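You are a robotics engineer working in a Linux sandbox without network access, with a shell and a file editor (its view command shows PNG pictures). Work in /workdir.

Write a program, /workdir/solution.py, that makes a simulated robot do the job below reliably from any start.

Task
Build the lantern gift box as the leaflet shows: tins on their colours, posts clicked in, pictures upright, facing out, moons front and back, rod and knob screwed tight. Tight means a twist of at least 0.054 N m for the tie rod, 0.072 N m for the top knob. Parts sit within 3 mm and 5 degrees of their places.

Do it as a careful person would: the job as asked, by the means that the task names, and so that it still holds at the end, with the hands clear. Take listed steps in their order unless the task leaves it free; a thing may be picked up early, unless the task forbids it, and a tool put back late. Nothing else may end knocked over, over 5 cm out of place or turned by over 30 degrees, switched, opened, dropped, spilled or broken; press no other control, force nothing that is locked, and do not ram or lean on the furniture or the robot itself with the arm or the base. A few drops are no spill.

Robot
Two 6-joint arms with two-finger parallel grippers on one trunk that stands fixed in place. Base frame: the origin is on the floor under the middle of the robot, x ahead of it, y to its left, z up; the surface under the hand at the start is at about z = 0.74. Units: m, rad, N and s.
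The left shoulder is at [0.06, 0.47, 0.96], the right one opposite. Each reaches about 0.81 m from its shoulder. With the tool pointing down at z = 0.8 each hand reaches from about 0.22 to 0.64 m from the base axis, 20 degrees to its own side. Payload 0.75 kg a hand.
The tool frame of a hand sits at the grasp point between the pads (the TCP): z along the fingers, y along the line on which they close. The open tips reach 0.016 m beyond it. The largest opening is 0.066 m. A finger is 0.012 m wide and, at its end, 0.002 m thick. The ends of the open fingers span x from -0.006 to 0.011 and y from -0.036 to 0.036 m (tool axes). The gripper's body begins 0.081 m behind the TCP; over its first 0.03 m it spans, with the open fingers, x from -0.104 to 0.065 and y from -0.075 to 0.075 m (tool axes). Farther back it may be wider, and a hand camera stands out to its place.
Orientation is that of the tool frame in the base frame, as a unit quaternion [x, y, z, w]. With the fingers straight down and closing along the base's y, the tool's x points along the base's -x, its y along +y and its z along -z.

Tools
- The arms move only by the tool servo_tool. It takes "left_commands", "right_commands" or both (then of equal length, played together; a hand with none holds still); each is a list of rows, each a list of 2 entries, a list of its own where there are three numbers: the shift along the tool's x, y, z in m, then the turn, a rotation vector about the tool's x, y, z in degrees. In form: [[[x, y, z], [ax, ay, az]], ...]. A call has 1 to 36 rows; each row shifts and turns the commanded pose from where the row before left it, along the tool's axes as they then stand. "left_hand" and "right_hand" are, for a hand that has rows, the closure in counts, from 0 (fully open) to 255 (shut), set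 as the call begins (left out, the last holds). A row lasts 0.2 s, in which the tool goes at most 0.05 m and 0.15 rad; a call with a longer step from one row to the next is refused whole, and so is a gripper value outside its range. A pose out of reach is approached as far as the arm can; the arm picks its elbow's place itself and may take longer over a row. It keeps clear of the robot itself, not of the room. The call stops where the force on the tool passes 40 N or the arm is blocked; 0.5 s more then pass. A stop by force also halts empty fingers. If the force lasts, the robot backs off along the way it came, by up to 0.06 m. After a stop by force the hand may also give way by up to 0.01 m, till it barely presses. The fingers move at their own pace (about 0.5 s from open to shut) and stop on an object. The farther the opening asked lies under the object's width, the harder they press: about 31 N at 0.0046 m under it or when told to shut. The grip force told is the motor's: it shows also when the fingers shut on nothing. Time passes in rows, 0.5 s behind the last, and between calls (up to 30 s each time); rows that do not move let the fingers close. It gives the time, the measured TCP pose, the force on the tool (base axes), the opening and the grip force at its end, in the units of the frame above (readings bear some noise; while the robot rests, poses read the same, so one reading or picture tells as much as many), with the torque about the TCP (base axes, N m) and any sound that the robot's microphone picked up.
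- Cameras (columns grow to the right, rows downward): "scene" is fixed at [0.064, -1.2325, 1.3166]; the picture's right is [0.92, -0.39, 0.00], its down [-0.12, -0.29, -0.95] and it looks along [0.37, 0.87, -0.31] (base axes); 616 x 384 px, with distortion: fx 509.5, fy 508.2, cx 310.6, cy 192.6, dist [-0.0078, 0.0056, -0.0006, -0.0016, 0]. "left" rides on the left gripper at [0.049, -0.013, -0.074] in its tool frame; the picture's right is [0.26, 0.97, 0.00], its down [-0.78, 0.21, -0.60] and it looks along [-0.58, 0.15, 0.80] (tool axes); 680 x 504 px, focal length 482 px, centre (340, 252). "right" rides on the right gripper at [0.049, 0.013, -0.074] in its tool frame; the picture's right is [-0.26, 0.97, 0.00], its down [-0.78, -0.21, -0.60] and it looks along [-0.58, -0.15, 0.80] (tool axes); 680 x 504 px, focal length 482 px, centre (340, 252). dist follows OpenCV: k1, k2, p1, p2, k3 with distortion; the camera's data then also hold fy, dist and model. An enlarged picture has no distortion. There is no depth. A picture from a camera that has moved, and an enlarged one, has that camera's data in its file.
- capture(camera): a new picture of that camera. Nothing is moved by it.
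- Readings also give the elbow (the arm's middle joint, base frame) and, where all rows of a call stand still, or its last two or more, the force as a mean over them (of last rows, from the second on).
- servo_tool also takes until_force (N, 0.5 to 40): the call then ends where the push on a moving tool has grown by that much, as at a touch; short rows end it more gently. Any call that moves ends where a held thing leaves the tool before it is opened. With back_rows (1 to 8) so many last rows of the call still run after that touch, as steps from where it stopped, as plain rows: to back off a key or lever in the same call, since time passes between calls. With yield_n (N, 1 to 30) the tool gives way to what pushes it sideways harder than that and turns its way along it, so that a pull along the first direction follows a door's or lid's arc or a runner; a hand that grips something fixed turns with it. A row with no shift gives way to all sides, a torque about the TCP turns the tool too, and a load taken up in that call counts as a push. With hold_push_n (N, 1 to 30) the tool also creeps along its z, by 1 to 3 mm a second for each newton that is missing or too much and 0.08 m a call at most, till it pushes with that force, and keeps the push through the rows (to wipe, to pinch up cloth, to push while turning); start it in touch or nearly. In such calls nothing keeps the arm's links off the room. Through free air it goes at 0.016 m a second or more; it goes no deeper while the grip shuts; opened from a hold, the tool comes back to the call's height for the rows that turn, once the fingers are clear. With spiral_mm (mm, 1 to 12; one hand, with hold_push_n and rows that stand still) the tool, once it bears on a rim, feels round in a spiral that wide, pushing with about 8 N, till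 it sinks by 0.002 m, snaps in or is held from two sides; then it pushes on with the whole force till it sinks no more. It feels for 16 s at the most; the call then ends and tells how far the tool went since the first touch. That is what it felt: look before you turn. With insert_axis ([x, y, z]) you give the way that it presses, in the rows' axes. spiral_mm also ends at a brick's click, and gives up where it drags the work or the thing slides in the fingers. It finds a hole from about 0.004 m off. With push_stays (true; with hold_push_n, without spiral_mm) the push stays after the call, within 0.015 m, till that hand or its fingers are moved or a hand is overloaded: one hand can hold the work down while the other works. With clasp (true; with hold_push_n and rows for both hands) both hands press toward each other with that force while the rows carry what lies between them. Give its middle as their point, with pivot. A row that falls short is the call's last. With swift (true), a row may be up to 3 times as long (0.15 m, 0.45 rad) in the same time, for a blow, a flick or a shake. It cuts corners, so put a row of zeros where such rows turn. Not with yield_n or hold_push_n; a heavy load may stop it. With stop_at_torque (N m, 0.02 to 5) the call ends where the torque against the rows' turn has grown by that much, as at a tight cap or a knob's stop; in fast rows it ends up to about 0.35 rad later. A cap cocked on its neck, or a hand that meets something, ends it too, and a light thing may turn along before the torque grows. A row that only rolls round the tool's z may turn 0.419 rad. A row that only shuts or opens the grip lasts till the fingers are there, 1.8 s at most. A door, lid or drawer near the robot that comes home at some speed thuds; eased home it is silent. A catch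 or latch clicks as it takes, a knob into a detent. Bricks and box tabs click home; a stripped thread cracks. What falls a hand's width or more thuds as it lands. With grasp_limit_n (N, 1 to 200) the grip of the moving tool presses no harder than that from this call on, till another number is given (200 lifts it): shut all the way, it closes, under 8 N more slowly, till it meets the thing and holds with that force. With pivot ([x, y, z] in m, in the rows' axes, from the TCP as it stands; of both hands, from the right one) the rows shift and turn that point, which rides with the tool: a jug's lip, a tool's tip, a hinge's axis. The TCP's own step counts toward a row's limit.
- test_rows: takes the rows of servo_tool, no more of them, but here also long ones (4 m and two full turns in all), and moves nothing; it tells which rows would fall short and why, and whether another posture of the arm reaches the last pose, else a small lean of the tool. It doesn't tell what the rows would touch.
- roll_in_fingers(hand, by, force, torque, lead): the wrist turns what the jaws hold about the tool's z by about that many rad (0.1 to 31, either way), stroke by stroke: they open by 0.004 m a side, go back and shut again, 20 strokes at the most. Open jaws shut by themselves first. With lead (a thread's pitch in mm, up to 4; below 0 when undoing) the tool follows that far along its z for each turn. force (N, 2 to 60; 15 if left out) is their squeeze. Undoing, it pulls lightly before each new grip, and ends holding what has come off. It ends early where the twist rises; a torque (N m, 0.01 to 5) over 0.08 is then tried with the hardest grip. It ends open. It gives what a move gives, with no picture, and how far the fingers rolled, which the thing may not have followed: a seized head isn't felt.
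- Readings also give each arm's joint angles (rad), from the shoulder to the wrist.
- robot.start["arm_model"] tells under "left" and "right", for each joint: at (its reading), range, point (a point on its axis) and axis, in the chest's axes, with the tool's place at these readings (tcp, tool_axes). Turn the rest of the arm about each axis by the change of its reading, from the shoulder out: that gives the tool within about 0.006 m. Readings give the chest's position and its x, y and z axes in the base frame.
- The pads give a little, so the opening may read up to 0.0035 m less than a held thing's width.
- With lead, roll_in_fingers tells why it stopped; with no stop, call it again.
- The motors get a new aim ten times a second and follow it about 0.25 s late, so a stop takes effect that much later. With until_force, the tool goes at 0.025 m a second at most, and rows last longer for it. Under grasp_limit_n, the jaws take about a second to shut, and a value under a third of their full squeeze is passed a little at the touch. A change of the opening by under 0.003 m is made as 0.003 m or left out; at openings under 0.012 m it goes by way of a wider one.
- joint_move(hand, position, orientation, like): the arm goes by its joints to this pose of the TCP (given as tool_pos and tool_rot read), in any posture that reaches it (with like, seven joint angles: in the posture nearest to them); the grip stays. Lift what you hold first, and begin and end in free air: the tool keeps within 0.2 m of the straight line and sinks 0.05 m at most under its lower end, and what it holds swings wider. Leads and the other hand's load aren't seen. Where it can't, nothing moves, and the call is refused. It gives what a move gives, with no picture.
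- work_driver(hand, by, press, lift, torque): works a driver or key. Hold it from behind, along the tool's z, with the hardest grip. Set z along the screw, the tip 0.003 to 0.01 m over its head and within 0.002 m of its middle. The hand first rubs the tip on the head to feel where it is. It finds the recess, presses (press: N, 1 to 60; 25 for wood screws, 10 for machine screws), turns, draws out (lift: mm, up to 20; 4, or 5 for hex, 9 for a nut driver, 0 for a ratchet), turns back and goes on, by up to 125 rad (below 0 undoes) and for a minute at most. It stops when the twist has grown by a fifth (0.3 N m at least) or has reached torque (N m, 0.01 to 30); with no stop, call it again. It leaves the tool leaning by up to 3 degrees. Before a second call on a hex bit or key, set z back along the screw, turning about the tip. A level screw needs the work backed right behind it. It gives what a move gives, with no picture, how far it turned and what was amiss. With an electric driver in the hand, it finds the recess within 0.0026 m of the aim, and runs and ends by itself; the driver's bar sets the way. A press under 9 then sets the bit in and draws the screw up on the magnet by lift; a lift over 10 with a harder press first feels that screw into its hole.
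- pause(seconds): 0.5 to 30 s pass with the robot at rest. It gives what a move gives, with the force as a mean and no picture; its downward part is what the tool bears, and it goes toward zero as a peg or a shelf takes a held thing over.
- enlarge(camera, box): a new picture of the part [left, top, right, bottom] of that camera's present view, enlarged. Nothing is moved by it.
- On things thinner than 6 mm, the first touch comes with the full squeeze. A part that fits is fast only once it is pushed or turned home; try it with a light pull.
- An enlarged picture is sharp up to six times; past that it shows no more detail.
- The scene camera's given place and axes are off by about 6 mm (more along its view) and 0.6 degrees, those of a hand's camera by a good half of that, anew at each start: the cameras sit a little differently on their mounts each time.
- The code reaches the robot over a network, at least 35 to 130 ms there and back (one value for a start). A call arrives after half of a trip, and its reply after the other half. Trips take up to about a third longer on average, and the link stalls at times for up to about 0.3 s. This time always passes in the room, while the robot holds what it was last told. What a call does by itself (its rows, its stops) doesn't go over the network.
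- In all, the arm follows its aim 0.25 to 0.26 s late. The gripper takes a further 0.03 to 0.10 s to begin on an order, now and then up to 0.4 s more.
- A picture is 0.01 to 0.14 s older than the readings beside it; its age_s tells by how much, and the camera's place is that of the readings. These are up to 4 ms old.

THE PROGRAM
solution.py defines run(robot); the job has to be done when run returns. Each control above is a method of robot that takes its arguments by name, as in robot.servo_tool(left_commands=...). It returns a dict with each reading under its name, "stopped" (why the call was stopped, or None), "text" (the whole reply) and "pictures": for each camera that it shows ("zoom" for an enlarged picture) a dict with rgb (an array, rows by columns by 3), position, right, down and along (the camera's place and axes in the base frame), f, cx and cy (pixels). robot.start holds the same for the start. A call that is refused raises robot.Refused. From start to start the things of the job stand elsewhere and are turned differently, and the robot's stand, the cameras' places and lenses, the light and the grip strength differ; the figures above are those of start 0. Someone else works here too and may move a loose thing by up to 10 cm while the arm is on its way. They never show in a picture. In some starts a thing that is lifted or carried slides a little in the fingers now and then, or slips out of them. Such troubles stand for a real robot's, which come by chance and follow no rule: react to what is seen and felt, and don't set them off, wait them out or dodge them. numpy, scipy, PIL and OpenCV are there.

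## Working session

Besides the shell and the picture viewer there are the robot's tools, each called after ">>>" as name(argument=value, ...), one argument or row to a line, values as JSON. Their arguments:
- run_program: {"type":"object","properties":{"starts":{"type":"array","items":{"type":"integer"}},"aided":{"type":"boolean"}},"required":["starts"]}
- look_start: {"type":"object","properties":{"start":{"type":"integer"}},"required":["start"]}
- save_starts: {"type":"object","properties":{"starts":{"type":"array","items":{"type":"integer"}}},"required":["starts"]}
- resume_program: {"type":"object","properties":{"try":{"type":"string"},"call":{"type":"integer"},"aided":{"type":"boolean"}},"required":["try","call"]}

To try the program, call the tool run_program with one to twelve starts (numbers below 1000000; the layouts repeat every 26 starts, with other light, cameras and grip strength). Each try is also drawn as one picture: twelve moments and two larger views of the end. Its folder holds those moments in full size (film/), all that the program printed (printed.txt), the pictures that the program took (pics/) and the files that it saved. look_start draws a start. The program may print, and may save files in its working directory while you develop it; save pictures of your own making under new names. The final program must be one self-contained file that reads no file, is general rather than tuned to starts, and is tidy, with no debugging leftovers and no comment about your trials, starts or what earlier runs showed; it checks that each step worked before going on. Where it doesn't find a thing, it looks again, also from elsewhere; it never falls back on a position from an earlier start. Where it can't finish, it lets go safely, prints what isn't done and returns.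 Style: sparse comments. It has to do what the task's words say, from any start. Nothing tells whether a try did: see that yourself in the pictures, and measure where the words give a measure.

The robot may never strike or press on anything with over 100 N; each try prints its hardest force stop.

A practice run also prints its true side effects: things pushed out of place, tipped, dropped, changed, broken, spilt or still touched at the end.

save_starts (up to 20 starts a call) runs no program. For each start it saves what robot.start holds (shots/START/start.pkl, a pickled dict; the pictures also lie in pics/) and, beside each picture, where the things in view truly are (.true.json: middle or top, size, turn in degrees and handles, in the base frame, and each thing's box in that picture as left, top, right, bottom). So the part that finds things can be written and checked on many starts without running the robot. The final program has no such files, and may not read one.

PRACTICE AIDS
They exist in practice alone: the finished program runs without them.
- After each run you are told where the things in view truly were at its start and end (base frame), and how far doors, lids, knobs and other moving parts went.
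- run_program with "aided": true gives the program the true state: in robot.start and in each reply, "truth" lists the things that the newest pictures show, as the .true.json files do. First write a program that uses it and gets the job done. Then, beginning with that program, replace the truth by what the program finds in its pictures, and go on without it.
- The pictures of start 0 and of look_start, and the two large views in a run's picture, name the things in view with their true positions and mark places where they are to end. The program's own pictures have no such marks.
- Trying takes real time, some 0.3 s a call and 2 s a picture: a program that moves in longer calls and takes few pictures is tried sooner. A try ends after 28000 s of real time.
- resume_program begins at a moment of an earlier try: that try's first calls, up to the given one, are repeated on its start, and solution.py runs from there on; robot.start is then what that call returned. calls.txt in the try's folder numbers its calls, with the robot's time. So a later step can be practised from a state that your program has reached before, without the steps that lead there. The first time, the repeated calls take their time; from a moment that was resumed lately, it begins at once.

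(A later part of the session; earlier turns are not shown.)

```bash
cd /workdir && sed -n 1,260p src/g_job.py
```

```text
# ---------------------------------------------------------------- the job

BENCH = np.array([0.28, 0.002])  # where both hands reach the box with their fingers upright
SPOT = np.array([0.29, 0.25])  # free table beside it


class Mouth:
    """Where a corner of a held part, its toe, enters a hole. Poses are mm and degrees from there, x toward the toe."""

    def __init__(self, arm, part, base, goal, toe, depth, heading=None):
        self.arm, self.part, self.base = arm, part, base
        self.toe = level(*np.array(toe) * MM, np.arctan2(toe[1], toe[0]) if heading is None else heading)
        self.entry = shifted(goal, EZ * depth * MM) @ self.toe
        self.last, self.path = None, []

    @property
    def pose(self):
        return self.base.pose @ self.entry

    @property
    def state(self):
        return untwist(inv(self.pose) @ self.part.pose @ self.toe) / spread(1, 1)

    def tool(self, *x):
        return self.pose @ twist(np.r_[x, np.zeros(6 - len(x))] * spread(1, 1)) @ inv(self.part.T @ self.toe)

    def hover(self, *x):
        self.arm.move(self.tool(*x), 0.005, still=2)
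        self.arm.settle(self.tool(*x), self.pose[:3, 3], (1.2, 1.2, 2), 3)
        self.last = np.r_[self.state, 0, 0, 0]

    def push(self, *x, force=(0, 0, 0), wait=True, step=3.0):
        """Steers the toe toward a pose, with the arm's springs set to press it on with a force (N)."""
        x = np.r_[x, np.zeros(6 - len(x)), force]
        n = int(np.abs((x - self.last) * [1, 1, 1, 1, 1, 1, 3, 3, 1]).max() / step) + 1
        for y in np.linspace(self.last, x, n + 1)[1:]:
            strain = self.arm.strain(self.pose[:3, :3] @ y[6:], apply(self.pose, y[:3] * MM))
            self.path.append(self.arm.solve(self.tool(*y[:6])) + strain)
        self.last = x
        if wait:
            path, self.path = self.path, []
            if self.arm.follow(path, still=1, touching=True):
                self.last = np.r_[self.state, 0, 0, 0]
            note("      push", x[:6], x[6:], "->", self.state, self.arm.force)  #dbg
        return self.state


class Job(Kit):
    def way_to_bench(self):
        """Poses of the base on its way along the rack to the bench."""
        base, start = self.base, self.base.T
        square_on = yaw_of(start) - wrap(yaw_of(start) - yaw_of(self.rack.T), np.pi / 2)
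        end = level(*BENCH, TABLE + FEET, yaw_of(start) - wrap(yaw_of(start), np.pi / 2))
        x = apply(inv(self.rack.T), start[:3, 3])[0]
        skin = base.shape.skin[base.shape.skin[:, 2] > 0.01]

        def way(y):
            lane = [level(*apply(self.rack.T, (at, y, 0))[:2], TABLE + FEET, square_on) for at in (x - 0.02, min(x - 0.03, -0.225))]
            stops = [start, *lane, end] if x > -0.18 else [start, end]
            return [blend(a, b, s) for a, b in zip(stops, stops[1:])
                    for s in np.linspace(0, 1, int(norm(untwist(inv(a) @ b) * [1, 1, 1, 0, 0, 0.15]) / 0.012) + 2)[1:]]

        def room(poses):
            return [min(b.shape.gap(apply(inv(b.pose) @ T, skin), 0.03) for b in self.things if b is not base) for T in poses]
        return max((way(y) for y in np.arange(-0.24, -0.3, -0.01)), key=lambda poses: -np.mean(np.exp(-np.array(room(poses)) / 0.005)))

    def slide_base(self):
        """Pinches the web between two wells and slides the base to the bench."""
        arm, base, start, poses = self.right, self.base, self.base.T, self.way_to_bench()
        grips = []
        for tilt, k, side in itertools.product((10, 20, 30, 36), range(4), (-1, 1)):
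            G = level(0, 0, 0, k * np.pi / 2) @ frame(np.array([side * WELL - 3, 0, DECK + 5]) * MM, aim(0, tilt * DEG))
            path = [arm.chain.solve(T @ G, 0.0, 0.97) for T in [shifted(start, EZ * 0.04), start] + poses[::4] + poses[-1:]]
            if all(q is not None for q in path):
                grips.append((tilt + 20 * np.abs(path)[:, 3].max() + 3 * side, G, path[0]))
        if not grips:
            raise Trouble("the base is out of reach")
        _, G, above = min(grips, key=lambda g: g[0])
        arm.grip(0.042)
        self.travel(arm, above)
        if not self.confirm(arm, base):
            raise Missing(base)
        arm.settle(shifted(start @ G, EZ * 0.022), within=(2, 2, 3))
        arm.move(start @ G, 0.005)
        arm.settle(start @ G, within=(2, 2, 1.5))
        arm.grip(0.0)
        note("pinch", arm.opening, arm.force)  #dbg
        path = [arm.q]
        for T in poses:
            path.append(arm.solve(shifted(T @ G, EZ * 0.002), path[-1]))
        stopped = arm.follow(path[1:])
        note("dragged", stopped, arm.force, untwist(inv(poses[-1] @ G) @ arm.pose) / spread(1, 1))  #dbg
        if not stopped:
            arm.settle(frame((*(poses[-1] @ G)[:2, 3], arm.pose[2, 3]), (poses[-1] @ G)[:3, :3]), within=(3, 3, 9), tries=3)
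        T = arm.pose @ inv(G)
        self.calibration.forget(base)
        base.T = level(*T[:2, 3], TABLE + FEET, yaw_of(T))
        arm.ease()
        arm.grip(0.036)
        arm.move(shifted(arm.pose, EZ * 0.05))
        arm.grip(0.066)

    def bench(self):
        """Measures the base at the bench with both arms."""
        for arm, side in ((self.right, 1), (self.left, -1)):
            looks = [((70 * side,), 0.28, (15,)), ((130 * side, 120 * side), 0.28, (10,))]
            self.calibrate(arm, self.base, [self.base], EZ * DECK * MM, looks, 1)
            if arm is self.right:
                self.rest(arm)

    def take(self, arm, part, options, width, opening, lifts, release=None, axial=False):
        """Picks a part up by the best of the options; gives the grip and the place that go with it."""
        G, place = self.choose(arm, part, options, opening, lifts, release)
        T = part.pose @ G
        back = (-T[:3, 2] if axial else EZ) * (apply(part.pose, part.shape.skin)[:, 2].max() - T[2, 3] + 0.026)
        arm.grip(opening)
        self.travel(arm, arm.solve(shifted(T, back), np.zeros(6)))
        if not self.confirm(arm, part):
            raise Missing(part)
        T = part.pose @ G
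        arm.settle(shifted(T, back), within=(1.5, 1.5, 6), tries=3)
        arm.move(T, 0.01, still=2)
        arm.settle(T, within=(1.5, 1.5, 3), tries=3)
        before = arm.pose
        slanted = part.name == "panel" and abs(G[0, 2]) > 0.09
        arm.grip(0.0, 8 if slanted else 200)
        note("   gripped", arm.opening / MM, untwist(inv(before) @ arm.pose) / spread(1, 1))  #dbg
        if arm.opening < 0.4 * width:
            raise Trouble(f"the {part.name} isn't in the fingers")
        part.attach(arm.hand)
        arm.load, arm.least = part, 0.4 * width
        if slanted:
            for height in (0.008, 0.017, 0.03, 0.045):
                if height < 0.04 or arm.opening > 0.0028:
                    arm.settle(shifted(T, EZ * height + unit(T[:3, 1] * T[0, 1] * [1, 1, 0]) * 0.002), within=(2.5, 2.5, 4), tries=3)
                    note("      draw", arm.opening / MM, arm.force)  #dbg
        else:
            arm.move(shifted(arm.pose, EZ * lifts[0]), 0.01)
        return G, place

    def release(self, arm, goal, opening, lift):
        arm.ease()
        arm.grip(opening)
        arm.load.parent, arm.load.T = self.base, goal
        arm.load = None
        arm.move(shifted(arm.pose, EZ * lift), 0.015, still=0)

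    def observe(self, arm, points, poses, stay=True):
        """Puts the other hand's camera where it sees the points and stays out of the way of these poses."""
        closing = np.arctan2(poses[0][1, 1], poses[0][0, 1]) / DEG
        side = 1 if arm is self.left else -1
        azimuths = sorted(range(20, 170, 10), key=lambda a: abs(wrap(side * a - closing, 180)) + 0.6 * abs(a - 90))
        ghosts = [body for T in poses for body in arm.ghost(arm.solve(T, np.zeros(6)))]
        self.travel(arm.mate, self.viewpoint(arm.mate, points, side * np.array(azimuths), (0.27, 0.32, 0.38), (15, 25, 5), (arm.load,), ghosts, stay), still=4)

    def ease_of(self, arm, poses, ignore=(), opening=None):
        """Room and comfort of the arm at these poses; higher is better."""
        joints = [arm.chain.solve(T, 0.0, 0.98) for T in poses]
        if any(q is None for q in joints):
            return -np.inf
        return min(self.gap(arm, q, [*ignore, *arm.mate.bodies], opening, 0.01, False) / MM
                   - abs(q[3]) - 3 * arm.chain.stretch(T) - 4 * max(0, 0.7 - q[4]) for q, T in zip(joints, poses))

    def lead_in(self, arm, part, goal, depth, toes, lean, dip):
        """Dips a leaning part's lowest corner into its hole, draws it against the wall, and rights it there."""
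        mouth = max((Mouth(arm, part, self.base, goal, toe, depth) for toe in toes),
                    key=lambda m: self.ease_of(arm, [m.tool(-4.5, 0, 25, 0, lean), m.tool(0, 0, 0, 0, lean)], [self.base]))
        note("   lean toward", mouth.pose[:3, 0])  #dbg
        hole = apply(self.base.pose @ goal, EZ * depth * MM)
        points = [hole + EZ * z + 0.008 * np.array([a, b, 0]) for a, b in CORNERS for z in (0.002, 0.02, 0.04)]
        self.travel(arm, arm.solve(mouth.tool(-4.5, 0, 15, 0, lean), np.zeros(6)))
        self.observe(arm, points, [mouth.tool(5, 0, -3, 0, lean), mouth.tool(0, 0, -depth)])
        for attempt in range(5):
            self.watch(arm, part)
            mouth.hover(-4.5, 0, 5, 0, lean)
            mouth.push(-4.5, 0, -dip, 0, lean)
            mouth.push(0, 0, -dip - 0.5, 0, lean, wait=False)
            for push in (1.2, 2.2, 3.2):
                if mouth.push(0, 0, -dip - 0.5, 0, lean, force=(push, 0, -1.5))[0] > -1.5:
                    break
            mouth.push(0, 0, -dip - 1, 0, 0.7 * lean, force=(1.5, 0, -3.5), wait=False)
            mouth.push(0, 0, -dip - 2, force=(1.5, 0, -3.5), wait=False)
            for sway in ((0, -2), (2, 0), (-2, 0), (0, 2), (0, -3.5)):
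                if mouth.push(0, 0, -8, *sway, force=(0.8, 0, -3))[2] < -5:
                    return mouth
            arm.ease()
            arm.move(shifted(arm.pose, EZ * 0.012), 0.004, still=3)
        raise Trouble(f"the {part.name} doesn't go in")

    def place_tin(self, i):
        arm, tin, goal = self.left, self.tins[i], frame(self.wells[i])
        grips = [(tilt, frame(EZ * (TIN_HEIGHT - 12) * MM, aim(heading * DEG, tilt * DEG))) for heading in (-60, -30, 0, 30) for tilt in (5, 15, 25)]
        places = [self.base.pose @ goal @ level(0, 0, 0, k * np.pi / 4) for k in range(8)]
        G, place = self.take(arm, tin, [(*grip, place) for grip in grips for place in places], 0.04, 0.056, (0.04, 0.1), 0.05)
        goal = inv(self.base.pose) @ place
        mouth = self.lead_in(arm, tin, goal, WELL_DEPTH, [rot(EZ * k * np.pi / 4) @ (20, 0, 0) for k in range(8)], 10, 4)
        mouth.push(0, 0, -WELL_DEPTH, force=(0, 0, -2))
        self.watch(arm, tin)
        note("   seen", mouth.state)  #dbg
        self.release(arm, goal, 0.05, 0.05)

    def place_post(self, i):
        arm, post = self.left, self.posts[i]
        a, b = sorted(CORNERS, key=lambda c: -apply(self.base.pose, (*c, 0)) @ [0.2, 1, 0])[i]
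        goal = frame(np.array([a * SOCKET, b * SOCKET, DECK - TENON]) * MM)
        grips = [(tilt + h / 3, frame(EZ * h * MM, aim(heading * DEG, tilt * DEG))) for heading in (-90, 0, 90) for tilt in (0, 5, 12, 20, 28) for h in (90, 110, 125)]
        places = [self.base.pose @ goal @ level(0, 0, 0, k * np.pi / 2) for k in range(4)]
        G, place = self.take(arm, post, [(*grip, place) for grip in grips for place in places], 0.018, 0.034, (0.045, 0.08))
        goal = inv(self.base.pose) @ place
        mouth = self.lead_in(arm, post, goal, TENON, square(5.9, 0), 15, 2.4)
        arm.snapped = False
        for force in (8, 13, 18, 23, 28):
            if mouth.push(0, 0, -TENON, force=(0, 0, -force))[2] < -TENON - 4 or arm.snapped:
                break
        note("   snapped", arm.snapped, force, mouth.state)  #dbg
        self.release(arm, goal, 0.034, 0.17 - G[2, 3])
        if not arm.snapped:
            self.press_home(arm, post)

    def press_home(self, arm, post):
        """Presses on a post's top with the shut fingers till it clicks."""
        top, R = apply(post.pose, EZ * POST_HEIGHT * MM), arm.pose[:3, :3]
        T = frame(top - R @ FINGERTIP, R)
        arm.grip(0.0)
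        arm.move(shifted(T, EZ * 0.008), 0.005, still=2)
        arm.settle(shifted(T, EZ * 0.008), top + EZ * 0.008, (1, 1, 3), 4)
        arm.follow(arm.line(T, 0.003), touching=True)
        for force in (8, 14, 20, 26, 32):
            if not arm.snapped and arm.follow([arm.solve(T) + arm.strain(-force * EZ, top)], touching=True):
                break
        note("   pressed", arm.snapped, force, arm.force, untwist(inv(T) @ arm.pose) / spread(1, 1))  #dbg
        arm.ease()
        arm.move(shifted(arm.pose, EZ * 0.025), 0.015, still=0)
        if not arm.snapped:
            raise Trouble("a post doesn't click")

    def seek(self, mouth):
        """Rubs a held nut over the end of its screw till it drops on."""
        arm, part = mouth.arm, mouth.part
        for attempt in range(8):
            self.watch(arm, part)
            mouth.hover(0, 0, 3)
            mouth.push(0, 0, 0, wait=False)
            depth = mouth.push(0, 0, -0.5, force=(0, 0, -2))[2]
            for n, x in enumerate((0, 0.8, 1.6, 0, -0.8, -1.6)):
                if depth > -1.3:
                    depth = mouth.push(x, 2.5 * (-1) ** n, -1, force=(0, 0.7 * (-1) ** n, -2), step=1.5)[2]
            mouth.push(0, 0, -2.5, force=(0, 0, -2))
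            self.watch(arm, part)
            note("   seen", mouth.state)  #dbg
            if mouth.state[2] < -1.5 and norm(mouth.state[:2]) < 1.2:
                return
            arm.ease()
            arm.move(shifted(arm.pose, EZ * 0.008), 0.004, still=2)
        raise Trouble(f"the {part.name} doesn't find its thread")

    def screw(self, arm, goal, width, free_run, tight, squeeze=200):
        """Screws the held part down; near its seat in short strokes, since slipping fingers soon wander off it."""
        part, height = arm.load, arm.pose[2, 3]
        part.parent, part.T, arm.load = self.base, goal, None
```

```bash
cd /workdir && sed -n 260,520p src/g_job.py; cat src/h_run.py
```

```text
        part.parent, part.T, arm.load = self.base, goal, None
        turned, running, twists = 0.0, [], []

        def centre(within):
            arm.settle(frame((*self.base.place[:2], height), aim(yaw_of(arm.pose @ frame(R=aim(0).T)))), within=(within, within, 4), tries=3)
        while turned < free_run + 14:
            turn, before = min(2.7 - arm.wound, max(0.45, free_run - turned)), arm.wound
            if turn > 0.5:
                if arm.roll(turn, turn / (2 * np.pi) * MM, 0.2, stop_at_torque=0.04):
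                    free_run = min(free_run, turned + 6)
                else:
                    running.append(arm.torque[2])
            else:
                arm.roll(turn, 0.0, 0.06)
                twists.append(arm.torque[2] - np.median(running or [0.1]))
            turned += arm.wound - before
            note("   turned", round(turned, 2), arm.torque[2], arm.opening, np.array(twists[-1:]))  #dbg
            arm.grip(width + 0.02)
            if len(twists) > 3 and np.mean(twists[-4:]) > 0.8 * tight and sorted(twists)[-2] > 1.3 * tight:
                return
            if arm.wound > 2.1:
                centre(3)
                arm.roll(-2.7 - arm.wound)
            centre(1.3)
            arm.grip(0.0, squeeze)
            arm.follow([arm.q + arm.strain(-4 * EZ, arm.pose[:3, 3])], touching=True, still=0)
        arm.grip(width + 0.02)
        if np.mean(twists[-12:]) < 0.7 * tight:
            raise Trouble(f"the {part.name} doesn't get tight")

    def place_rod(self):
        arm, rod = self.left, self.rod
        square_on = wrap(yaw_of(self.base.T), np.pi / 2)
        foot = apply(self.base.pose, EZ * DECK * MM)
        options = [(h / 3, frame(EZ * h * MM, aim(heading * DEG)), level(*foot, square_on - heading * DEG))
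                   for heading in range(-180, 180, 15) for h in (150, 170, 190)]
        G, place = self.take(arm, rod, options, 0.012, 0.034, (0.035, 0.08))
        goal = inv(self.base.pose) @ place
        mouth = Mouth(arm, rod, self.base, goal, (0, 0, 0), STUD, square_on - yaw_of(place))
        self.travel(arm, arm.solve(mouth.tool(0, 0, 75), np.zeros(6)))
        self.observe(arm, [mouth.pose[:3, 3] + EZ * z + 0.004 * np.array([a, b, 0]) for a, b in CORNERS for z in (0.002, 0.02, 0.04)], [mouth.tool(0)])
        self.watch(arm, rod)
        mouth.hover(0, 0, 10)
        self.seek(mouth)
        self.screw(arm, goal, 0.012, 35, 0.054)
        arm.move(shifted(arm.pose, EZ * (0.245 - G[2, 3])), 0.015, still=0)

    @staticmethod
    def edge_grip(offset, tilt, slant=0.0, depth=9):
        """On a panel's top edge, the hand tilted in the panel's plane and slanted out of it."""
        return frame(np.array([0, offset, PANEL_HEIGHT - depth]) * MM, rot(-EY * slant * DEG) @ aim(-np.pi / 2, tilt * DEG))

    def fetch_panel(self, arm, panel):
        """Draws a panel from the rack; a slanted grip is a light one, which lets it swing into line as it comes free."""
        shapes = list(itertools.product((0, 20, 40), (25, 35, 45), range(0, 50, 2)))
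        options = [(4 * slant + (slant > 5) * offset / 2 + (offset == 0) * 5, self.edge_grip(offset, tilt, slant), None) for offset, tilt, slant in shapes]
        G, _ = self.take(arm, panel, options, 0.002, 0.04, (0.028, 0), axial=True)
        offset, tilt, slant = next(shape for shape, option in zip(shapes, options) if option[1] is G)
        note("   grip", offset, tilt, slant)  #dbg
        note("   lifted", arm.opening / MM, arm.force)  #dbg
        arm.grip(0.0)
        panel.T = inv(self.edge_grip(offset, tilt))

    def regrip(self, arm, panel, G):
        """Stands the panel on the table, where the loosened fingers keep it upright while they shift along it."""
        spots = [level(*SPOT + [0, y], TABLE, yaw * DEG) for y in (-0.03, 0.03) for yaw in range(-90, 91, 30)]
        spot = max(spots, key=lambda S: self.ease_of(arm, [S @ blend(inv(panel.T), G, s) for s in (0, 0.5, 1)], opening=0.013))
        note("   spot", spot[:3, 3], yaw_of(spot) / DEG)  #dbg
        above = shifted(spot, EZ * 0.03) @ inv(panel.T)
        self.travel(arm, arm.solve(above, np.zeros(6)))
        self.inspect(arm, panel)
        arm.grip(0.0, 10)
        arm.move(shifted(spot, -EZ * 0.001) @ inv(panel.T), 0.005, still=2)
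        note("   stood", untwist(inv(spot) @ panel.pose) / spread(1, 1), arm.force)  #dbg
        spot = level(*panel.place[:2], TABLE, yaw_of(panel.pose))
        arm.ease()
        arm.grip(0.013)
        arm.move(spot @ G, 0.01, still=2)
        arm.settle(spot @ G, within=(1.5, 1.5, 2), tries=3)
        panel.T = inv(arm.pose) @ spot
        arm.grip(0.0)
        panel.T = self.flush(panel.T)
        arm.move(shifted(arm.pose, EZ * 0.03), 0.01)
        self.inspect(arm, panel)

    @staticmethod
    def flush(T):
        """A flat part's pose in the hand once the fingers have shut on it."""
        turned = frame(R=swing(T[:3, 0], EY * np.sign(T[1, 0]))) @ T
        return shifted(turned, -EY * turned[1, 3])

    def inspect(self, arm, part):
        view = arm.capture()
        loose = Loose(part, (4, 0.3, 4), (0.3, 4, 0.3), inv(part.T))
        fit = Fit([view], [part], [loose], self.scene, (20, 12, 6, 3, 2))
        note("   inspect", part.name, arm.opening / MM, fit.support(), loose.offset / spread(1, 1), np.sqrt(np.diag(fit.covariance(part))) / spread(1, 1))  #dbg
        snap(view, [part], self.scene, "inspect")  #dbg
        loose.undo()

    def find_grooves(self, mouth, tip):
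        """One low corner of the panel finds its groove first, then the other."""
        mouth.hover(-2, 0, 4, 0, tip)
        mouth.push(-2, 0, 0, 0, tip, wait=False)
        if not any(mouth.push(-2, y, -2, 0, tip, force=(0, 0.25 * y, -2), step=1.5)[2] < -2.5 for y in (0, 2.5, -2.5)):
            return False
        if not any(mouth.push(0.5, y, -7, 0, tip, force=(1.2, 0.2 * y, -1.5), step=1.5)[0] > -2 for y in (0, 2.5, -2.5)):
            return False
        for yaw in (0, 1.5, -1.5, 2.5, -2.5):
            state = mouth.push(0.5, 0, -9, 0, 0.5, yaw, force=(1.0, 0, -2), step=1.0)
            if state[2] + 2.1 * state[4] < -3:
                break
        self.watch(mouth.arm, mouth.part)
        x, y, z, _, tip, yaw = mouth.state
        note("   seen", mouth.state)  #dbg
        return max(z, z + 2.1 * tip) < -2 and max(abs(x), abs(y), abs(y - 2.1 * yaw)) < 2.5

    def slot_panel(self, arm, panel, goal):
        depth, tip = POST_HEIGHT - TENON, 3.0
        mouth = max((Mouth(arm, panel, self.base, goal, (0, y, 0), depth) for y in (-60.4, 60.4)),
                    key=lambda m: self.ease_of(arm, [m.tool(-2, 0, 12, 0, tip)]))
        self.travel(arm, arm.solve(mouth.tool(-2, 0, 12, 0, tip), np.zeros(6)))
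        points = [apply(mouth.pose, np.array([x, y, z]) * MM) for x in (5, -10, -110, -126) for y in (-4, 4) for z in (2, 40)]
        self.observe(arm, points, [mouth.tool(0, 0, 10), mouth.tool(0, 0, -depth)], False)
        for attempt in range(6):
            self.watch(arm, panel)
            if self.find_grooves(mouth, tip):
                break
            arm.ease()
            arm.move(shifted(arm.pose, EZ * (8 - min(mouth.state[2], 0)) * MM), 0.004, still=2)
        else:
            raise Trouble("a panel doesn't find its grooves")
        mouth.push(0, 0, -20, force=(0, 0, -1.5), step=5)
        for z in (-45, -70, -95, -115, 5 - depth):
            arm.move(mouth.tool(0, 0, z), 0.006)
            note("      slide", mouth.state, arm.force)  #dbg
        self.watch(arm, panel)
        note("   seen", mouth.state)  #dbg
        self.release(arm, goal, 0.02, 0.04)

    def place_panel(self, i):
        arm, panel = self.left, self.panels[i]
        sides = [level(0, 0, 0, k * np.pi / 2) @ frame(np.array([-SOCKET, 0, DECK]) * MM) for k in range(4)]
        sides = [T for T in sides if (abs(T[:3, 0] @ self.front) > 0.5) == (panel in self.moons)
                 and not any(other.parent is self.base and np.allclose(other.T, T) for other in self.panels)]
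        goal = min(sides, key=lambda T: apply(self.base.pose @ T, (0, 0, 0)) @ [-1, 1, 0])
        note("   side", apply(self.base.pose @ goal, (0, 0, 0)))  #dbg
        self.fetch_panel(arm, panel)
        place = self.base.pose @ goal
        grips = [self.edge_grip(offset, tilt) for offset in (-15, 0, 15) for tilt in (-35, -25, 25, 35, 45, 52)]
        G = max(grips, key=lambda G: self.ease_of(arm, [shifted(place @ G, EZ * h) for h in (0.003, 0.145)], [panel], 0.012))
        self.regrip(arm, panel, G)
        self.slot_panel(arm, panel, goal)

    def place_roof(self, roof, size, rest):
        """Threads a roof over the rod, down to what it rests on, so many mm above the deck."""
        arm, depth = self.right, ROD_HEIGHT - rest
        self.find_roofs([roof])
        _, _, eave, collar, foot, _ = size
        goal, opening = frame(EZ * (DECK + rest - eave) * MM), (2 * collar + 20) * MM
        turns = [level(0, 0, 0, k * np.pi / 2) for k in range(4)]
        options = [(tilt, A @ frame(EZ * (foot + 17) * MM, aim(0, tilt * DEG)), self.base.pose @ goal @ B)
                   for A in turns for B in turns for tilt in range(5, 35, 5)]
        G, place = self.take(arm, roof, options, 2 * collar * MM, opening, (0.06, (depth + 25) * MM))
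        goal = inv(self.base.pose) @ place
        mouth = Mouth(arm, roof, self.base, goal, (0, 0, eave), depth, 0.0)
        self.travel(arm, arm.solve(mouth.tool(0, 0, eave + 14), np.zeros(6)))
        points = [self.base.place + np.array(p) * MM for z in (DECK + 70, DECK + 135, DECK + ROD_HEIGHT + 20) for p in square(80, z)]
        self.observe(arm, points, [mouth.tool(0, 0, 20), mouth.tool(0, 0, -depth)], False)
        cross = np.array([(0, 0), (1, 0), (0, 1), (-1, 0), (0, -1)])
        for attempt in range(4):
            self.watch(arm, roof)
            mouth.hover(0, 0, 4)
            if (any(mouth.push(x, y, -5, force=(0.2 * x, 0.2 * y, -1))[2] < -3 for x, y in 3 * cross)
                    and any(mouth.push(x, y, -22, force=(0.2 * x, 0.2 * y, -1.5))[2] < -18 for x, y in 1.5 * cross)):
                break
            arm.ease()
            arm.move(shifted(arm.pose, EZ * (8 - min(mouth.state[2], 0)) * MM), 0.004, still=2)
        else:
            raise Trouble(f"the {roof.name} doesn't go over the rod")
        rim = eave - depth
        for z in np.linspace(-22, rim + 6, int(depth / 25) + 1)[1:]:
            arm.move(mouth.tool(0, 0, z), 0.006)
            note("      slide", mouth.state, arm.force)  #dbg
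        for attempt in range(3):
            self.watch(arm, roof)
            mouth.last = np.r_[mouth.state, 0, 0, 0]
            if any(mouth.push(0, 0, rim - 3, 0, 0, yaw, force=(0, 0, -1.5), step=1.5)[2] < rim - 2 for yaw in (0, 1, -1, 2, -2, 3, -3)):
                mouth.push(0, 0, -depth, force=(0, 0, -3))
            self.watch(arm, roof)
            note("   seen", mouth.state)  #dbg
            if mouth.state[2] < 2.5 - depth:
                break
            arm.ease()
            arm.move(shifted(arm.pose, EZ * 0.005), 0.004, still=2)
        else:
            raise Trouble(f"the {roof.name} doesn't settle")
        self.release(arm, goal, opening, (depth - foot + 30) * MM)

    def stand_knob(self):
        """Takes the lying knob with the hand tilted one way, and stands it on the table with the hand tilted the other."""
        arm, knob = self.right, self.knob
        middle, axis = apply(knob.T, KNOB_MIDDLE), knob.T[:3, 2]
        side = unit(np.cross(EZ, axis))
        R = np.c_[np.cross(side, axis), side, axis]
        knob.T = frame(middle - R @ KNOB_MIDDLE, R)

        def grip(tilt, roll):
            R = aim(0, tilt * DEG, roll)
            return frame(KNOB_MIDDLE - 0.009 * R[:, 2], R)
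        spots = [level(0.31, y, TABLE, yaw * DEG) for y in (-0.27, -0.35) for yaw in range(0, 360, 30)]
        options = [(0, G, spot) for G in (grip(52, 0), grip(40, np.pi)) for spot in spots]
        lying = [level(0.36, -0.3, TABLE + 0.0144, yaw * DEG) @ frame(R=rot(EY * np.pi / 2)) @ frame(-KNOB_MIDDLE) for yaw in (-45, 0, 60, 120)]
        options += [(200, grip(90, roll), place) for roll in (0, np.pi) for place in lying]
        G, place = self.take(arm, knob, options, 0.029, 0.056, (0.05, 0.04))
        self.travel(arm, arm.solve(shifted(place, EZ * 0.02) @ inv(knob.T), np.zeros(6)))
        T = shifted(place, EZ * -0.001) @ inv(knob.T)
        arm.move(T, 0.005, still=2)
        arm.settle(T, place[:3, 3], (3, 3, 1.5), 2)
        self.release(arm, inv(self.base.pose) @ place, 0.056, 0.05)
        knob.attach(None)

    def place_knob(self):
        arm, knob = self.right, self.knob
        self.find_knob()
        for attempt in range(4):
            if knob.T[2, 2] < 0.9:
                self.stand_knob()
                if not self.study_knob(apply(knob.T, KNOB_MIDDLE)):
                    self.find_knob()
        if knob.T[2, 2] < 0.9:
            raise Trouble("the knob won't stand")
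        knob.T = frame(apply(knob.T, KNOB_MIDDLE) - KNOB_MIDDLE)
        square_on = wrap(yaw_of(self.base.T), np.pi / 2)
        foot = apply(self.base.pose, EZ * (DECK + KNOB_SEAT) * MM)
        options = [(0, frame(EZ * 0.028, aim(heading * DEG)), level(*foot, square_on - heading * DEG)) for heading in range(-180, 180, 15)]
        G, place = self.take(arm, knob, options, 0.029, 0.056, (0.04, 0.02))
        goal = inv(self.base.pose) @ place
        mouth = Mouth(arm, knob, self.base, goal, (0, 0, 0), ROD_HEIGHT - KNOB_SEAT, square_on - yaw_of(place))
        self.travel(arm, arm.solve(mouth.tool(0, 0, 12), np.zeros(6)))
        self.observe(arm, [mouth.pose[:3, 3] + np.array(p) * MM for z in (-30, -5, 20) for p in square(16, z)], [mouth.tool(0)], False)
        self.seek(mouth)
        self.screw(arm, goal, 0.029, 39, 0.072, 14)
        arm.move(shifted(arm.pose, EZ * 0.03), 0.015, still=0)
class Lantern(Job):
    done = 0

    def steps(self):
        step = functools.partial
        return [("finding the parts", self.survey), ("the base", self.place_base),
                *[(f"the {colour} tin", step(self.place_tin, i)) for i, colour in enumerate(COLOURS)],
                *[(f"post {i + 1}", step(self.place_post, i)) for i in range(4)],
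                ("the tie rod", self.place_rod),
                *[(f"panel {n + 1}", step(self.place_panel, i)) for n, i in enumerate((1, 0, 3, 2))],
                ("the large roof", step(self.place_roof, self.roofs[0], LARGE_ROOF, 130)),
                ("the small roof", step(self.place_roof, self.roofs[1], SMALL_ROOF, 174)),
                ("the top knob", self.place_knob)]

    def survey(self):
        self.survey_rack()
        self.survey_base()
        self.find_roofs(self.roofs)

    def place_base(self):
        for attempt in range(3):
            self.slide_base()
            self.bench()
            note("   bench", self.base.place / MM, yaw_of(self.base.T) / DEG)  #dbg
            if norm(self.base.place[:2] - BENCH) < 0.007:
                return

    def build(self):
        for name, step in self.steps()[self.done:]:
            note("STEP", self.done, name)  #dbg
            step()
            self.done += 1
            save(self, f"step{self.done}")  #dbg
        self.rest(self.right)


def run(robot):
    Lantern(robot).build()
```

```bash
cd /workdir && cat dev/aided.py dev/dbg.py dev/dry.py dev/full.py build.py; cat tmp/sum.sh tmp/lg.sh tmp/r1.py tmp/pre.py
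```

```text
def guess(job,robot):
    g=lambda n:truths(robot,n)
    b=g('lantern base')[0]; job.base=Body('base',base_shape(),level(*b['centre'][:2],.742,b['yaw']*DEG))
    posts=np.array(sorted([t['centre'] for t in g('corner post')],key=lambda c:c[1])); rod=np.array(g('tie rod')[0]['centre'])
    d=rod-posts[0]; yaw=np.arctan2(-d[0],d[1]); c=(posts.sum(0)+rod)/5
    rack=job.rack=Body('rack',rack_shape(),level(c[0],c[1],.74,yaw))
    job.tins=[Body('tin',tin_shape(),frame(np.array(p)*MM),rack) for p in TIN_SLOTS]
    job.posts=[Body('post',post_shape(),frame(np.array(p)*MM),rack) for p in POST_SLOTS]
    job.rod=Body('rod',rod_shape(),frame(np.array(ROD_SLOT)*MM),rack)
    job.panels=[Body('panel',panel_shape(),frame(np.array(p)*MM,rot(EY*DEG*(2.7 if p[0]>100 else 0))),rack) for p in PANEL_SLOTS]
    job.roofs=[]
    for n,h,t in (('large roof',LARGE_ROOF,0),('small roof',SMALL_ROOF,0)):
        b=g(n)[0]; job.roofs.append(Body(n,roof_shape(*h),level(*b['centre'][:2],.749,b['yaw']*DEG)))
    job.things=[job.base,rack,job.rod]+job.tins+job.posts+job.panels+job.roofs
def survey(job):
    L,R=job.arms
    job.rest(R)
    stock=job.tins+job.posts+[job.rod,job.rack]+job.panels[:2]
    for arm,body,tg,focus,views in ((L,job.rack,stock,apply(job.rack.T,(-.02,0,.08)),[((-30,),.36,(0,)),((-85,-70),.33,(10,)),((15,0),.36,(25,10)),((-40,),.3,(30,20))]),
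            (R,job.base,[job.base],job.base.place+[0,0,.03],[((40,),.33,(0,10)),((100,85),.3,(10,20)),((-5,10),.3,(20,10)),((50,),.24,(35,25))])):
        V=[]
        for az,d,t in views:
            job.travel(arm,job.viewpoint(arm,focus,az,(d,d+.05),t),still=4); v=arm.capture(); V.append((v,arm.reply))
        job.measure_mount(arm,[v for v,_ in V])
        for v,r in V:
            arm.read(r)
            if job.sight(arm,v,body,tg,60): job.calibration.solve()
        note(arm.side,arm.offsets/DEG,job.calibration.misses)
        if arm is L: job.rest(L)
def save(job,name):
    class P(pickle.Pickler):
        def persistent_id(s,o): return 'robot' if o is job.left.robot else None
        def reducer_override(s,o):
            if isinstance(o,type) and o.__module__=='<run_path>': return eval,('__import__("builtins").CLASSES["%s"]'%o.__name__,)
            return NotImplemented
    keep=[getattr(a,'reply',None) for a in job.arms]
    for a in job.arms: a.reply=None
    P(open(name+'.pkl','wb')).dump((CALLS[0],job))
    for a,k in zip(job.arms,keep): a.reply=k
    note('SAVED',name,'real',round(time.time()-T0))
def restore(robot,path):
    import builtins; builtins.CLASSES=globals()
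    class U(pickle.Unpickler):
        def persistent_load(s,p): return robot
    CALLS[0],job=U(open(path,'rb')).load()
    for a in job.arms: a.__dict__.setdefault('aimed',None)
    job.room.shape=room_shape()
    for a in job.arms: a.chain.sense=np.sign(a.chain.axes[5] @ a.chain.tool[:3, 2])
    job.__dict__.setdefault('knob',Body('knob',knob_shape()))
    for r,h in zip(job.roofs,(LARGE_ROOF,SMALL_ROOF)): r.shape=roof_shape(*h)
    for b in job.things:
        f={'post':post_shape,'rod':rod_shape,'base':base_shape,'knob':knob_shape}.get(b.name)
        if f: b.shape=f()
    return job
T0=time.time()
def bench(job):
    L,R=job.arms
    job.slide_base(); c=job.base.place+[0,0,.03]
    job.calibrate(R,job.base,[job.base],c,[((70,),.28,(15,)),((130,120),.28,(10,))]); job.rest(R)
    job.calibrate(L,job.base,[job.base],c,[((-70,),.28,(15,)),((-130,-120),.28,(10,))])
    note(L.offsets/DEG,R.offsets/DEG,job.calibration.misses); note(job.base.place*1000,yaw_of(job.base.T)/DEG,job.rack.place*1000)
import pickle, time, sys
np.set_printoptions(precision=2, suppress=True, linewidth=200)
LOG=open('log.txt','w'); CALLS=[0]; SPENT=[0,0]; TRACE=[]
def note(*a):
    print(f'[{CALLS[0]}]',*a,file=LOG); LOG.flush()
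def trace(arm,tool,args,reply):
    CALLS[0]+=1
    TRACE.append((arm.side,tool,args,{k:v for k,v in reply.items() if k not in('pictures','truth')},arm.command.copy(),arm.reading.copy()))
    extra=[l for l in reply['text'].split('\n') if not l.startswith(('left_','right_','chest','time','left joints','right joints','truth','stops so far','stopped in'))]
    if reply['stopped'] or (extra and tool not in('capture','enlarge')): note('   ',arm.side,tool,'STOP' if reply['stopped'] else '',reply['stopped'] or '',' | '.join(extra)[:400])
SNAPS=[0]
def snap(view,bodies,scene,tag=''):
    im=view.rgb.copy()
    for b in bodies:
        if b.shape is None: continue
        P,n,c=view.edges(b,scene)
        if not len(P): continue
        uv=view.project(apply(b.pose,P)); sc=max(1,view.f/480)**.5; o,ok=view.search(uv,n,c,2*sc); ok&=np.abs(o)<.9*sc
        for u,k in zip(uv,ok): cv2.circle(im,(int(u[0]*16),int(u[1]*16)),11,(0,255,255) if k else (255,0,255),-1,cv2.LINE_AA,4)
    SNAPS[0]+=1
    cv2.imwrite(f's{CALLS[0]:04d}_{SNAPS[0]}_{tag}.jpg',im[...,::-1],[1,92])
def truths(robot,name): return [t for t in robot.start['truth'] if t['name']==name]
def rod_truth(robot):
    if 'truth' not in robot.start: return ''
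    r=robot.capture(camera='scene'); CALLS[0]+=1
    t={t['name']:t for t in r['truth']}
    b=t['lantern base']
    return [b['yaw']]+[(t[n]['centre'],round(wrap(t[n]['yaw']-b['yaw'],360))) for n in t if 'rod' in n or 'knob' in n]

def guarded(f):
    def run(robot):
        import traceback
        try: f(robot)
        except Exception: note('CRASH',traceback.format_exc()); print(traceback.format_exc().splitlines()[-1])
        note('END real',round(time.time()-T0),np.round(SPENT),'cpu',round(time.process_time()))
        pickle.dump(TRACE,open('trace.pkl','wb'))
    return run
# kinematic dry run: python dev/dry.py LAYOUT...
import sys,os,glob,json,pickle,time,traceback
os.environ['OMP_NUM_THREADS']=os.environ['OPENBLAS_NUM_THREADS']='1'
os.makedirs('/workdir/tmp/dry%d'%os.getpid(),exist_ok=True); os.chdir('/workdir/tmp/dry%d'%os.getpid())
exec(compile(open(os.environ.get('SOL','/workdir/solution.py')).read(),'/workdir/solution.py','exec'))
class Mock:
    class Refused(Exception): pass
    def __init__(s,n):
        s.start=pickle.load(open(f'/workdir/shots/{n}/start.pkl','rb')); s.n=n
        s.chain={k:Chain(s.start,k) for k in('left','right')}
        s.q={k:np.array(s.start[k+'_joint angles'])[JOINTS] for k in s.chain}
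        s.open={k:.066 for k in s.chain}; s.time=0; s.width=0.02
        T={}
        for f in glob.glob(f'/workdir/shots/{n}/pics/*.true.json'):
            d=json.load(open(f)); d=d if isinstance(d,list) else d.get('things',d)
            for t in d: T[(t['name'],tuple(t['centre']))]=t
        s.start['truth']=list(T.values())
    def servo_tool(s,**a):
        for k in s.chain:
            if k+'_commands' in a:
                T=s.chain[k].pose(s.q[k])
                for d,r in a[k+'_commands']:
                    T=T@frame(d,rot(np.array(r)*DEG)); c=s.chain[k]
                    lim=c.limits; c.limits=lim+[-.2,.2]; q=c.solve(T,s.q[k][5],1.0); c.limits=lim
                    if q is not None: s.q[k]=q
                s.time+=.2*len(a[k+'_commands'])+.5
            if k+'_hand' in a: s.open[k]=(1-a[k+'_hand']/255)*.066 or s.width
        r={'stopped':None,'text':'heard: snap'}
        for k,c in s.chain.items():
            T=c.pose(s.q[k]); q7=np.zeros(7); q7[JOINTS]=s.q[k]
            r.update({k+'_tool_pos':T[:3,3],k+'_tool_rot':Rotation.from_matrix(T[:3,:3]).as_quat(),k+'_joint angles':q7,k+'_wrist_force':np.zeros(3),k+'_torque':np.zeros(3),k+'_opening':s.open[k]})
        return r
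FRICTION*=1e-3
Arm.strain=lambda s,f,at:np.linalg.solve(s.chain.jacobian(s.q,at),np.r_[f*[1e-4,1e-4,5e-4],0,0,0])
save=snap=lambda *a:None
Arm.capture=lambda s,keep=False:None
Kit.confirm=lambda s,*a,**k:True
Cell.watch=Job.inspect=Cell.measure_mount=lambda s,*a,**k:None
Cell.sight=lambda s,*a,**k:True
Calibration.solve=lambda s:None
_take=Job.take
def take(s,arm,part,*a,**k):
    arm.robot.width={'tin':.0385,'post':.017,'rod':.011,'panel':.002,'large roof':.0434,'small roof':.031,'knob':.027}[part.name]
    return _take(s,arm,part,*a,**k)
Job.take=take
def screw(s,arm,goal,width,*a):
    arm.load.parent,arm.load.T,arm.load=s.base,goal,None; arm.grip(width+.02)
    arm.roll(-2.7-arm.wound); arm.roll(2.7-arm.wound)
Job.screw=screw
def layout(job,robot):
    g=lambda n:truths(robot,n)
    b=g('lantern base')[0]; job.base.T=level(*b['centre'][:2],.742,b['yaw']*DEG)
    posts=np.array([t['centre'] for t in g('corner post')]+[g('tie rod')[0]['centre']]); yaw=(g('tie rod')[0]['yaw']+90)*DEG
    c=np.array(g('tie rod')[0]['centre'])-rot(EZ*yaw)@(0,.104,0)
    job.rack.T=level(c[0],c[1],.74,yaw)
    for r in job.roofs:
        b=g(r.name)[0]; r.T=level(*b['centre'][:2],.749,b['yaw']*DEG)
    job.things=[job.base,job.rack,job.rod]+job.tins+job.posts+job.panels+job.roofs
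    job.tins=job.tins[::-1]; job.moons=[job.panels[1],job.panels[3]]
    w=np.array(square(WELL,DECK-WELL_DEPTH))*MM; job.wells=w[[3,2,1,0]]; job.front=unit((job.wells[0]+job.wells[1])*[1,1,0])
    rng=np.random.default_rng(robot.n)
    job.knob.T=frame((job.roofs[0].place[0]-.14,job.roofs[0].place[1]-.11,.749))
def survey(job):
    robot=job.left.robot; layout(job,robot); keep=job.things
    job.discover=lambda arm,body,targets,stances,region,azimuths,hidden=():(job.look(arm,middle_of(region,.05),(azimuths[0],azimuths[0]+15,azimuths[0]-15),(.42,.37),(0,10,20),hidden),layout(job,robot))[0]
    job.sort_colours=lambda *a:[0,1,2,3]; job.orient_base=lambda:None
    job.rest(job.right); job.rest(job.left)
    job.survey_base(); layout(job,robot)
Lantern.survey=survey
Kit.find_roofs=lambda s,r:next(s.tray_views())
Kit.find_knob=lambda s:s.things.append(s.knob)
if __name__=='__main__':
  for n in map(int,sys.argv[1:]):
    r=Mock(n); t=time.time(); job=Lantern(r)
    try: job.build(); print(n,'ok',job.done,round(r.time),round(time.time()-t),flush=True)
    except Exception as e:
        print(n,'FAIL',job.done,repr(e),[f'{f.name}:{f.lineno}' for f in traceback.extract_tb(e.__traceback__)][-5:],flush=True)
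run=guarded(run)
import sys,glob,re
final='final' in sys.argv
parts=[open(f).read().rstrip('\n')+'\n' for f in sorted(glob.glob('src/*.py'))]
s='\n\n'.join(parts)
if final:
    s=''.join(l for l in s.splitlines(True) if not l.rstrip().endswith('#dbg'))
else:
    s+='\n\n'+open('dev/dbg.py').read()
    for f in sys.argv[1:]: s+='\n\n'+open(f).read()
open('solution.py','w').write(s)
compile(s,'solution.py','exec')
#!/bin/bash
# usage: sum.sh RUNNO [tail lines]
for d in /workdir/runs/$1_start*; do b=$(basename $d); echo "== $b"; W=${W:-210} /workdir/tmp/lg.sh $b | grep -E "STOP|thud|crack|bench|RETRY|LOST|END|pressed|reach|Error|Trouble|Missing|NoView|Refused|STEP" | grep -v "raise " | awk '/STEP/{s=$0;next}{if(s){print s;s=""};print}' | tail -${2:-12}; done
#!/bin/bash
# usage: lg.sh RUN [grep -v pattern]   (RUN: 040 or 040_start1)
f=/workdir/runs/$1/log.txt; [ -f $f ] || f=$(ls /workdir/runs/$1*/log.txt | head -1)
sed -E 's/(\.[0-9]{3})[0-9]+/\1/g; s/  +/ /g' $f | grep -vE "${2:-^$}" | cut -c1-${W:-170}
import sys; sys.argv=sys.argv[:1]
src=open('/workdir/dev/dry.py').read().split("if __name__")[0]; exec(src)
for n in range(26):
    r=Mock(n); job=Lantern(r); layout(job,r); arm=job.left; start=job.rack.T
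    job.base.T=level(*BENCH,.742)
    grips=[job.edge_grip(o,t,0,14) for o in (20,40) for t in (25,35,45)]
    def need(T): return max(min(arm.chain.stretch(shifted(T@shifted(p.T,EX*.003)@G,EZ*.03)) for G in grips) for p in job.panels)
    out=[]
    for turn in (0,8,15):
        best=None
        for dx,dy in sorted(itertools.product(range(0,-101,-5),range(0,101,5)),key=lambda d:np.hypot(*d)):
            T=level(start[0,3]+dx*MM,start[1,3]+dy*MM,.74,turn*DEG)
            if need(T)<.965 and job.base.shape.gap(apply(inv(job.base.T)@T,job.rack.shape.skin),.03)>.02: best=(dx,dy); break
        out.append(best)
    print(n,(start[:2,3]*1000).round(),round(yaw_of(start)/DEG),round(need(start),3),out)
import runpy,sys,os
os.chdir('/workdir/tmp')
g=runpy.run_path('/workdir/solution.py'); globals().update(g)
import builtins; builtins.CLASSES=g
def unp(p):
    class U(pickle.Unpickler):
        def persistent_load(s,p): return None
    return U(open('/workdir/runs/'+p,'rb')).load()[1]
```

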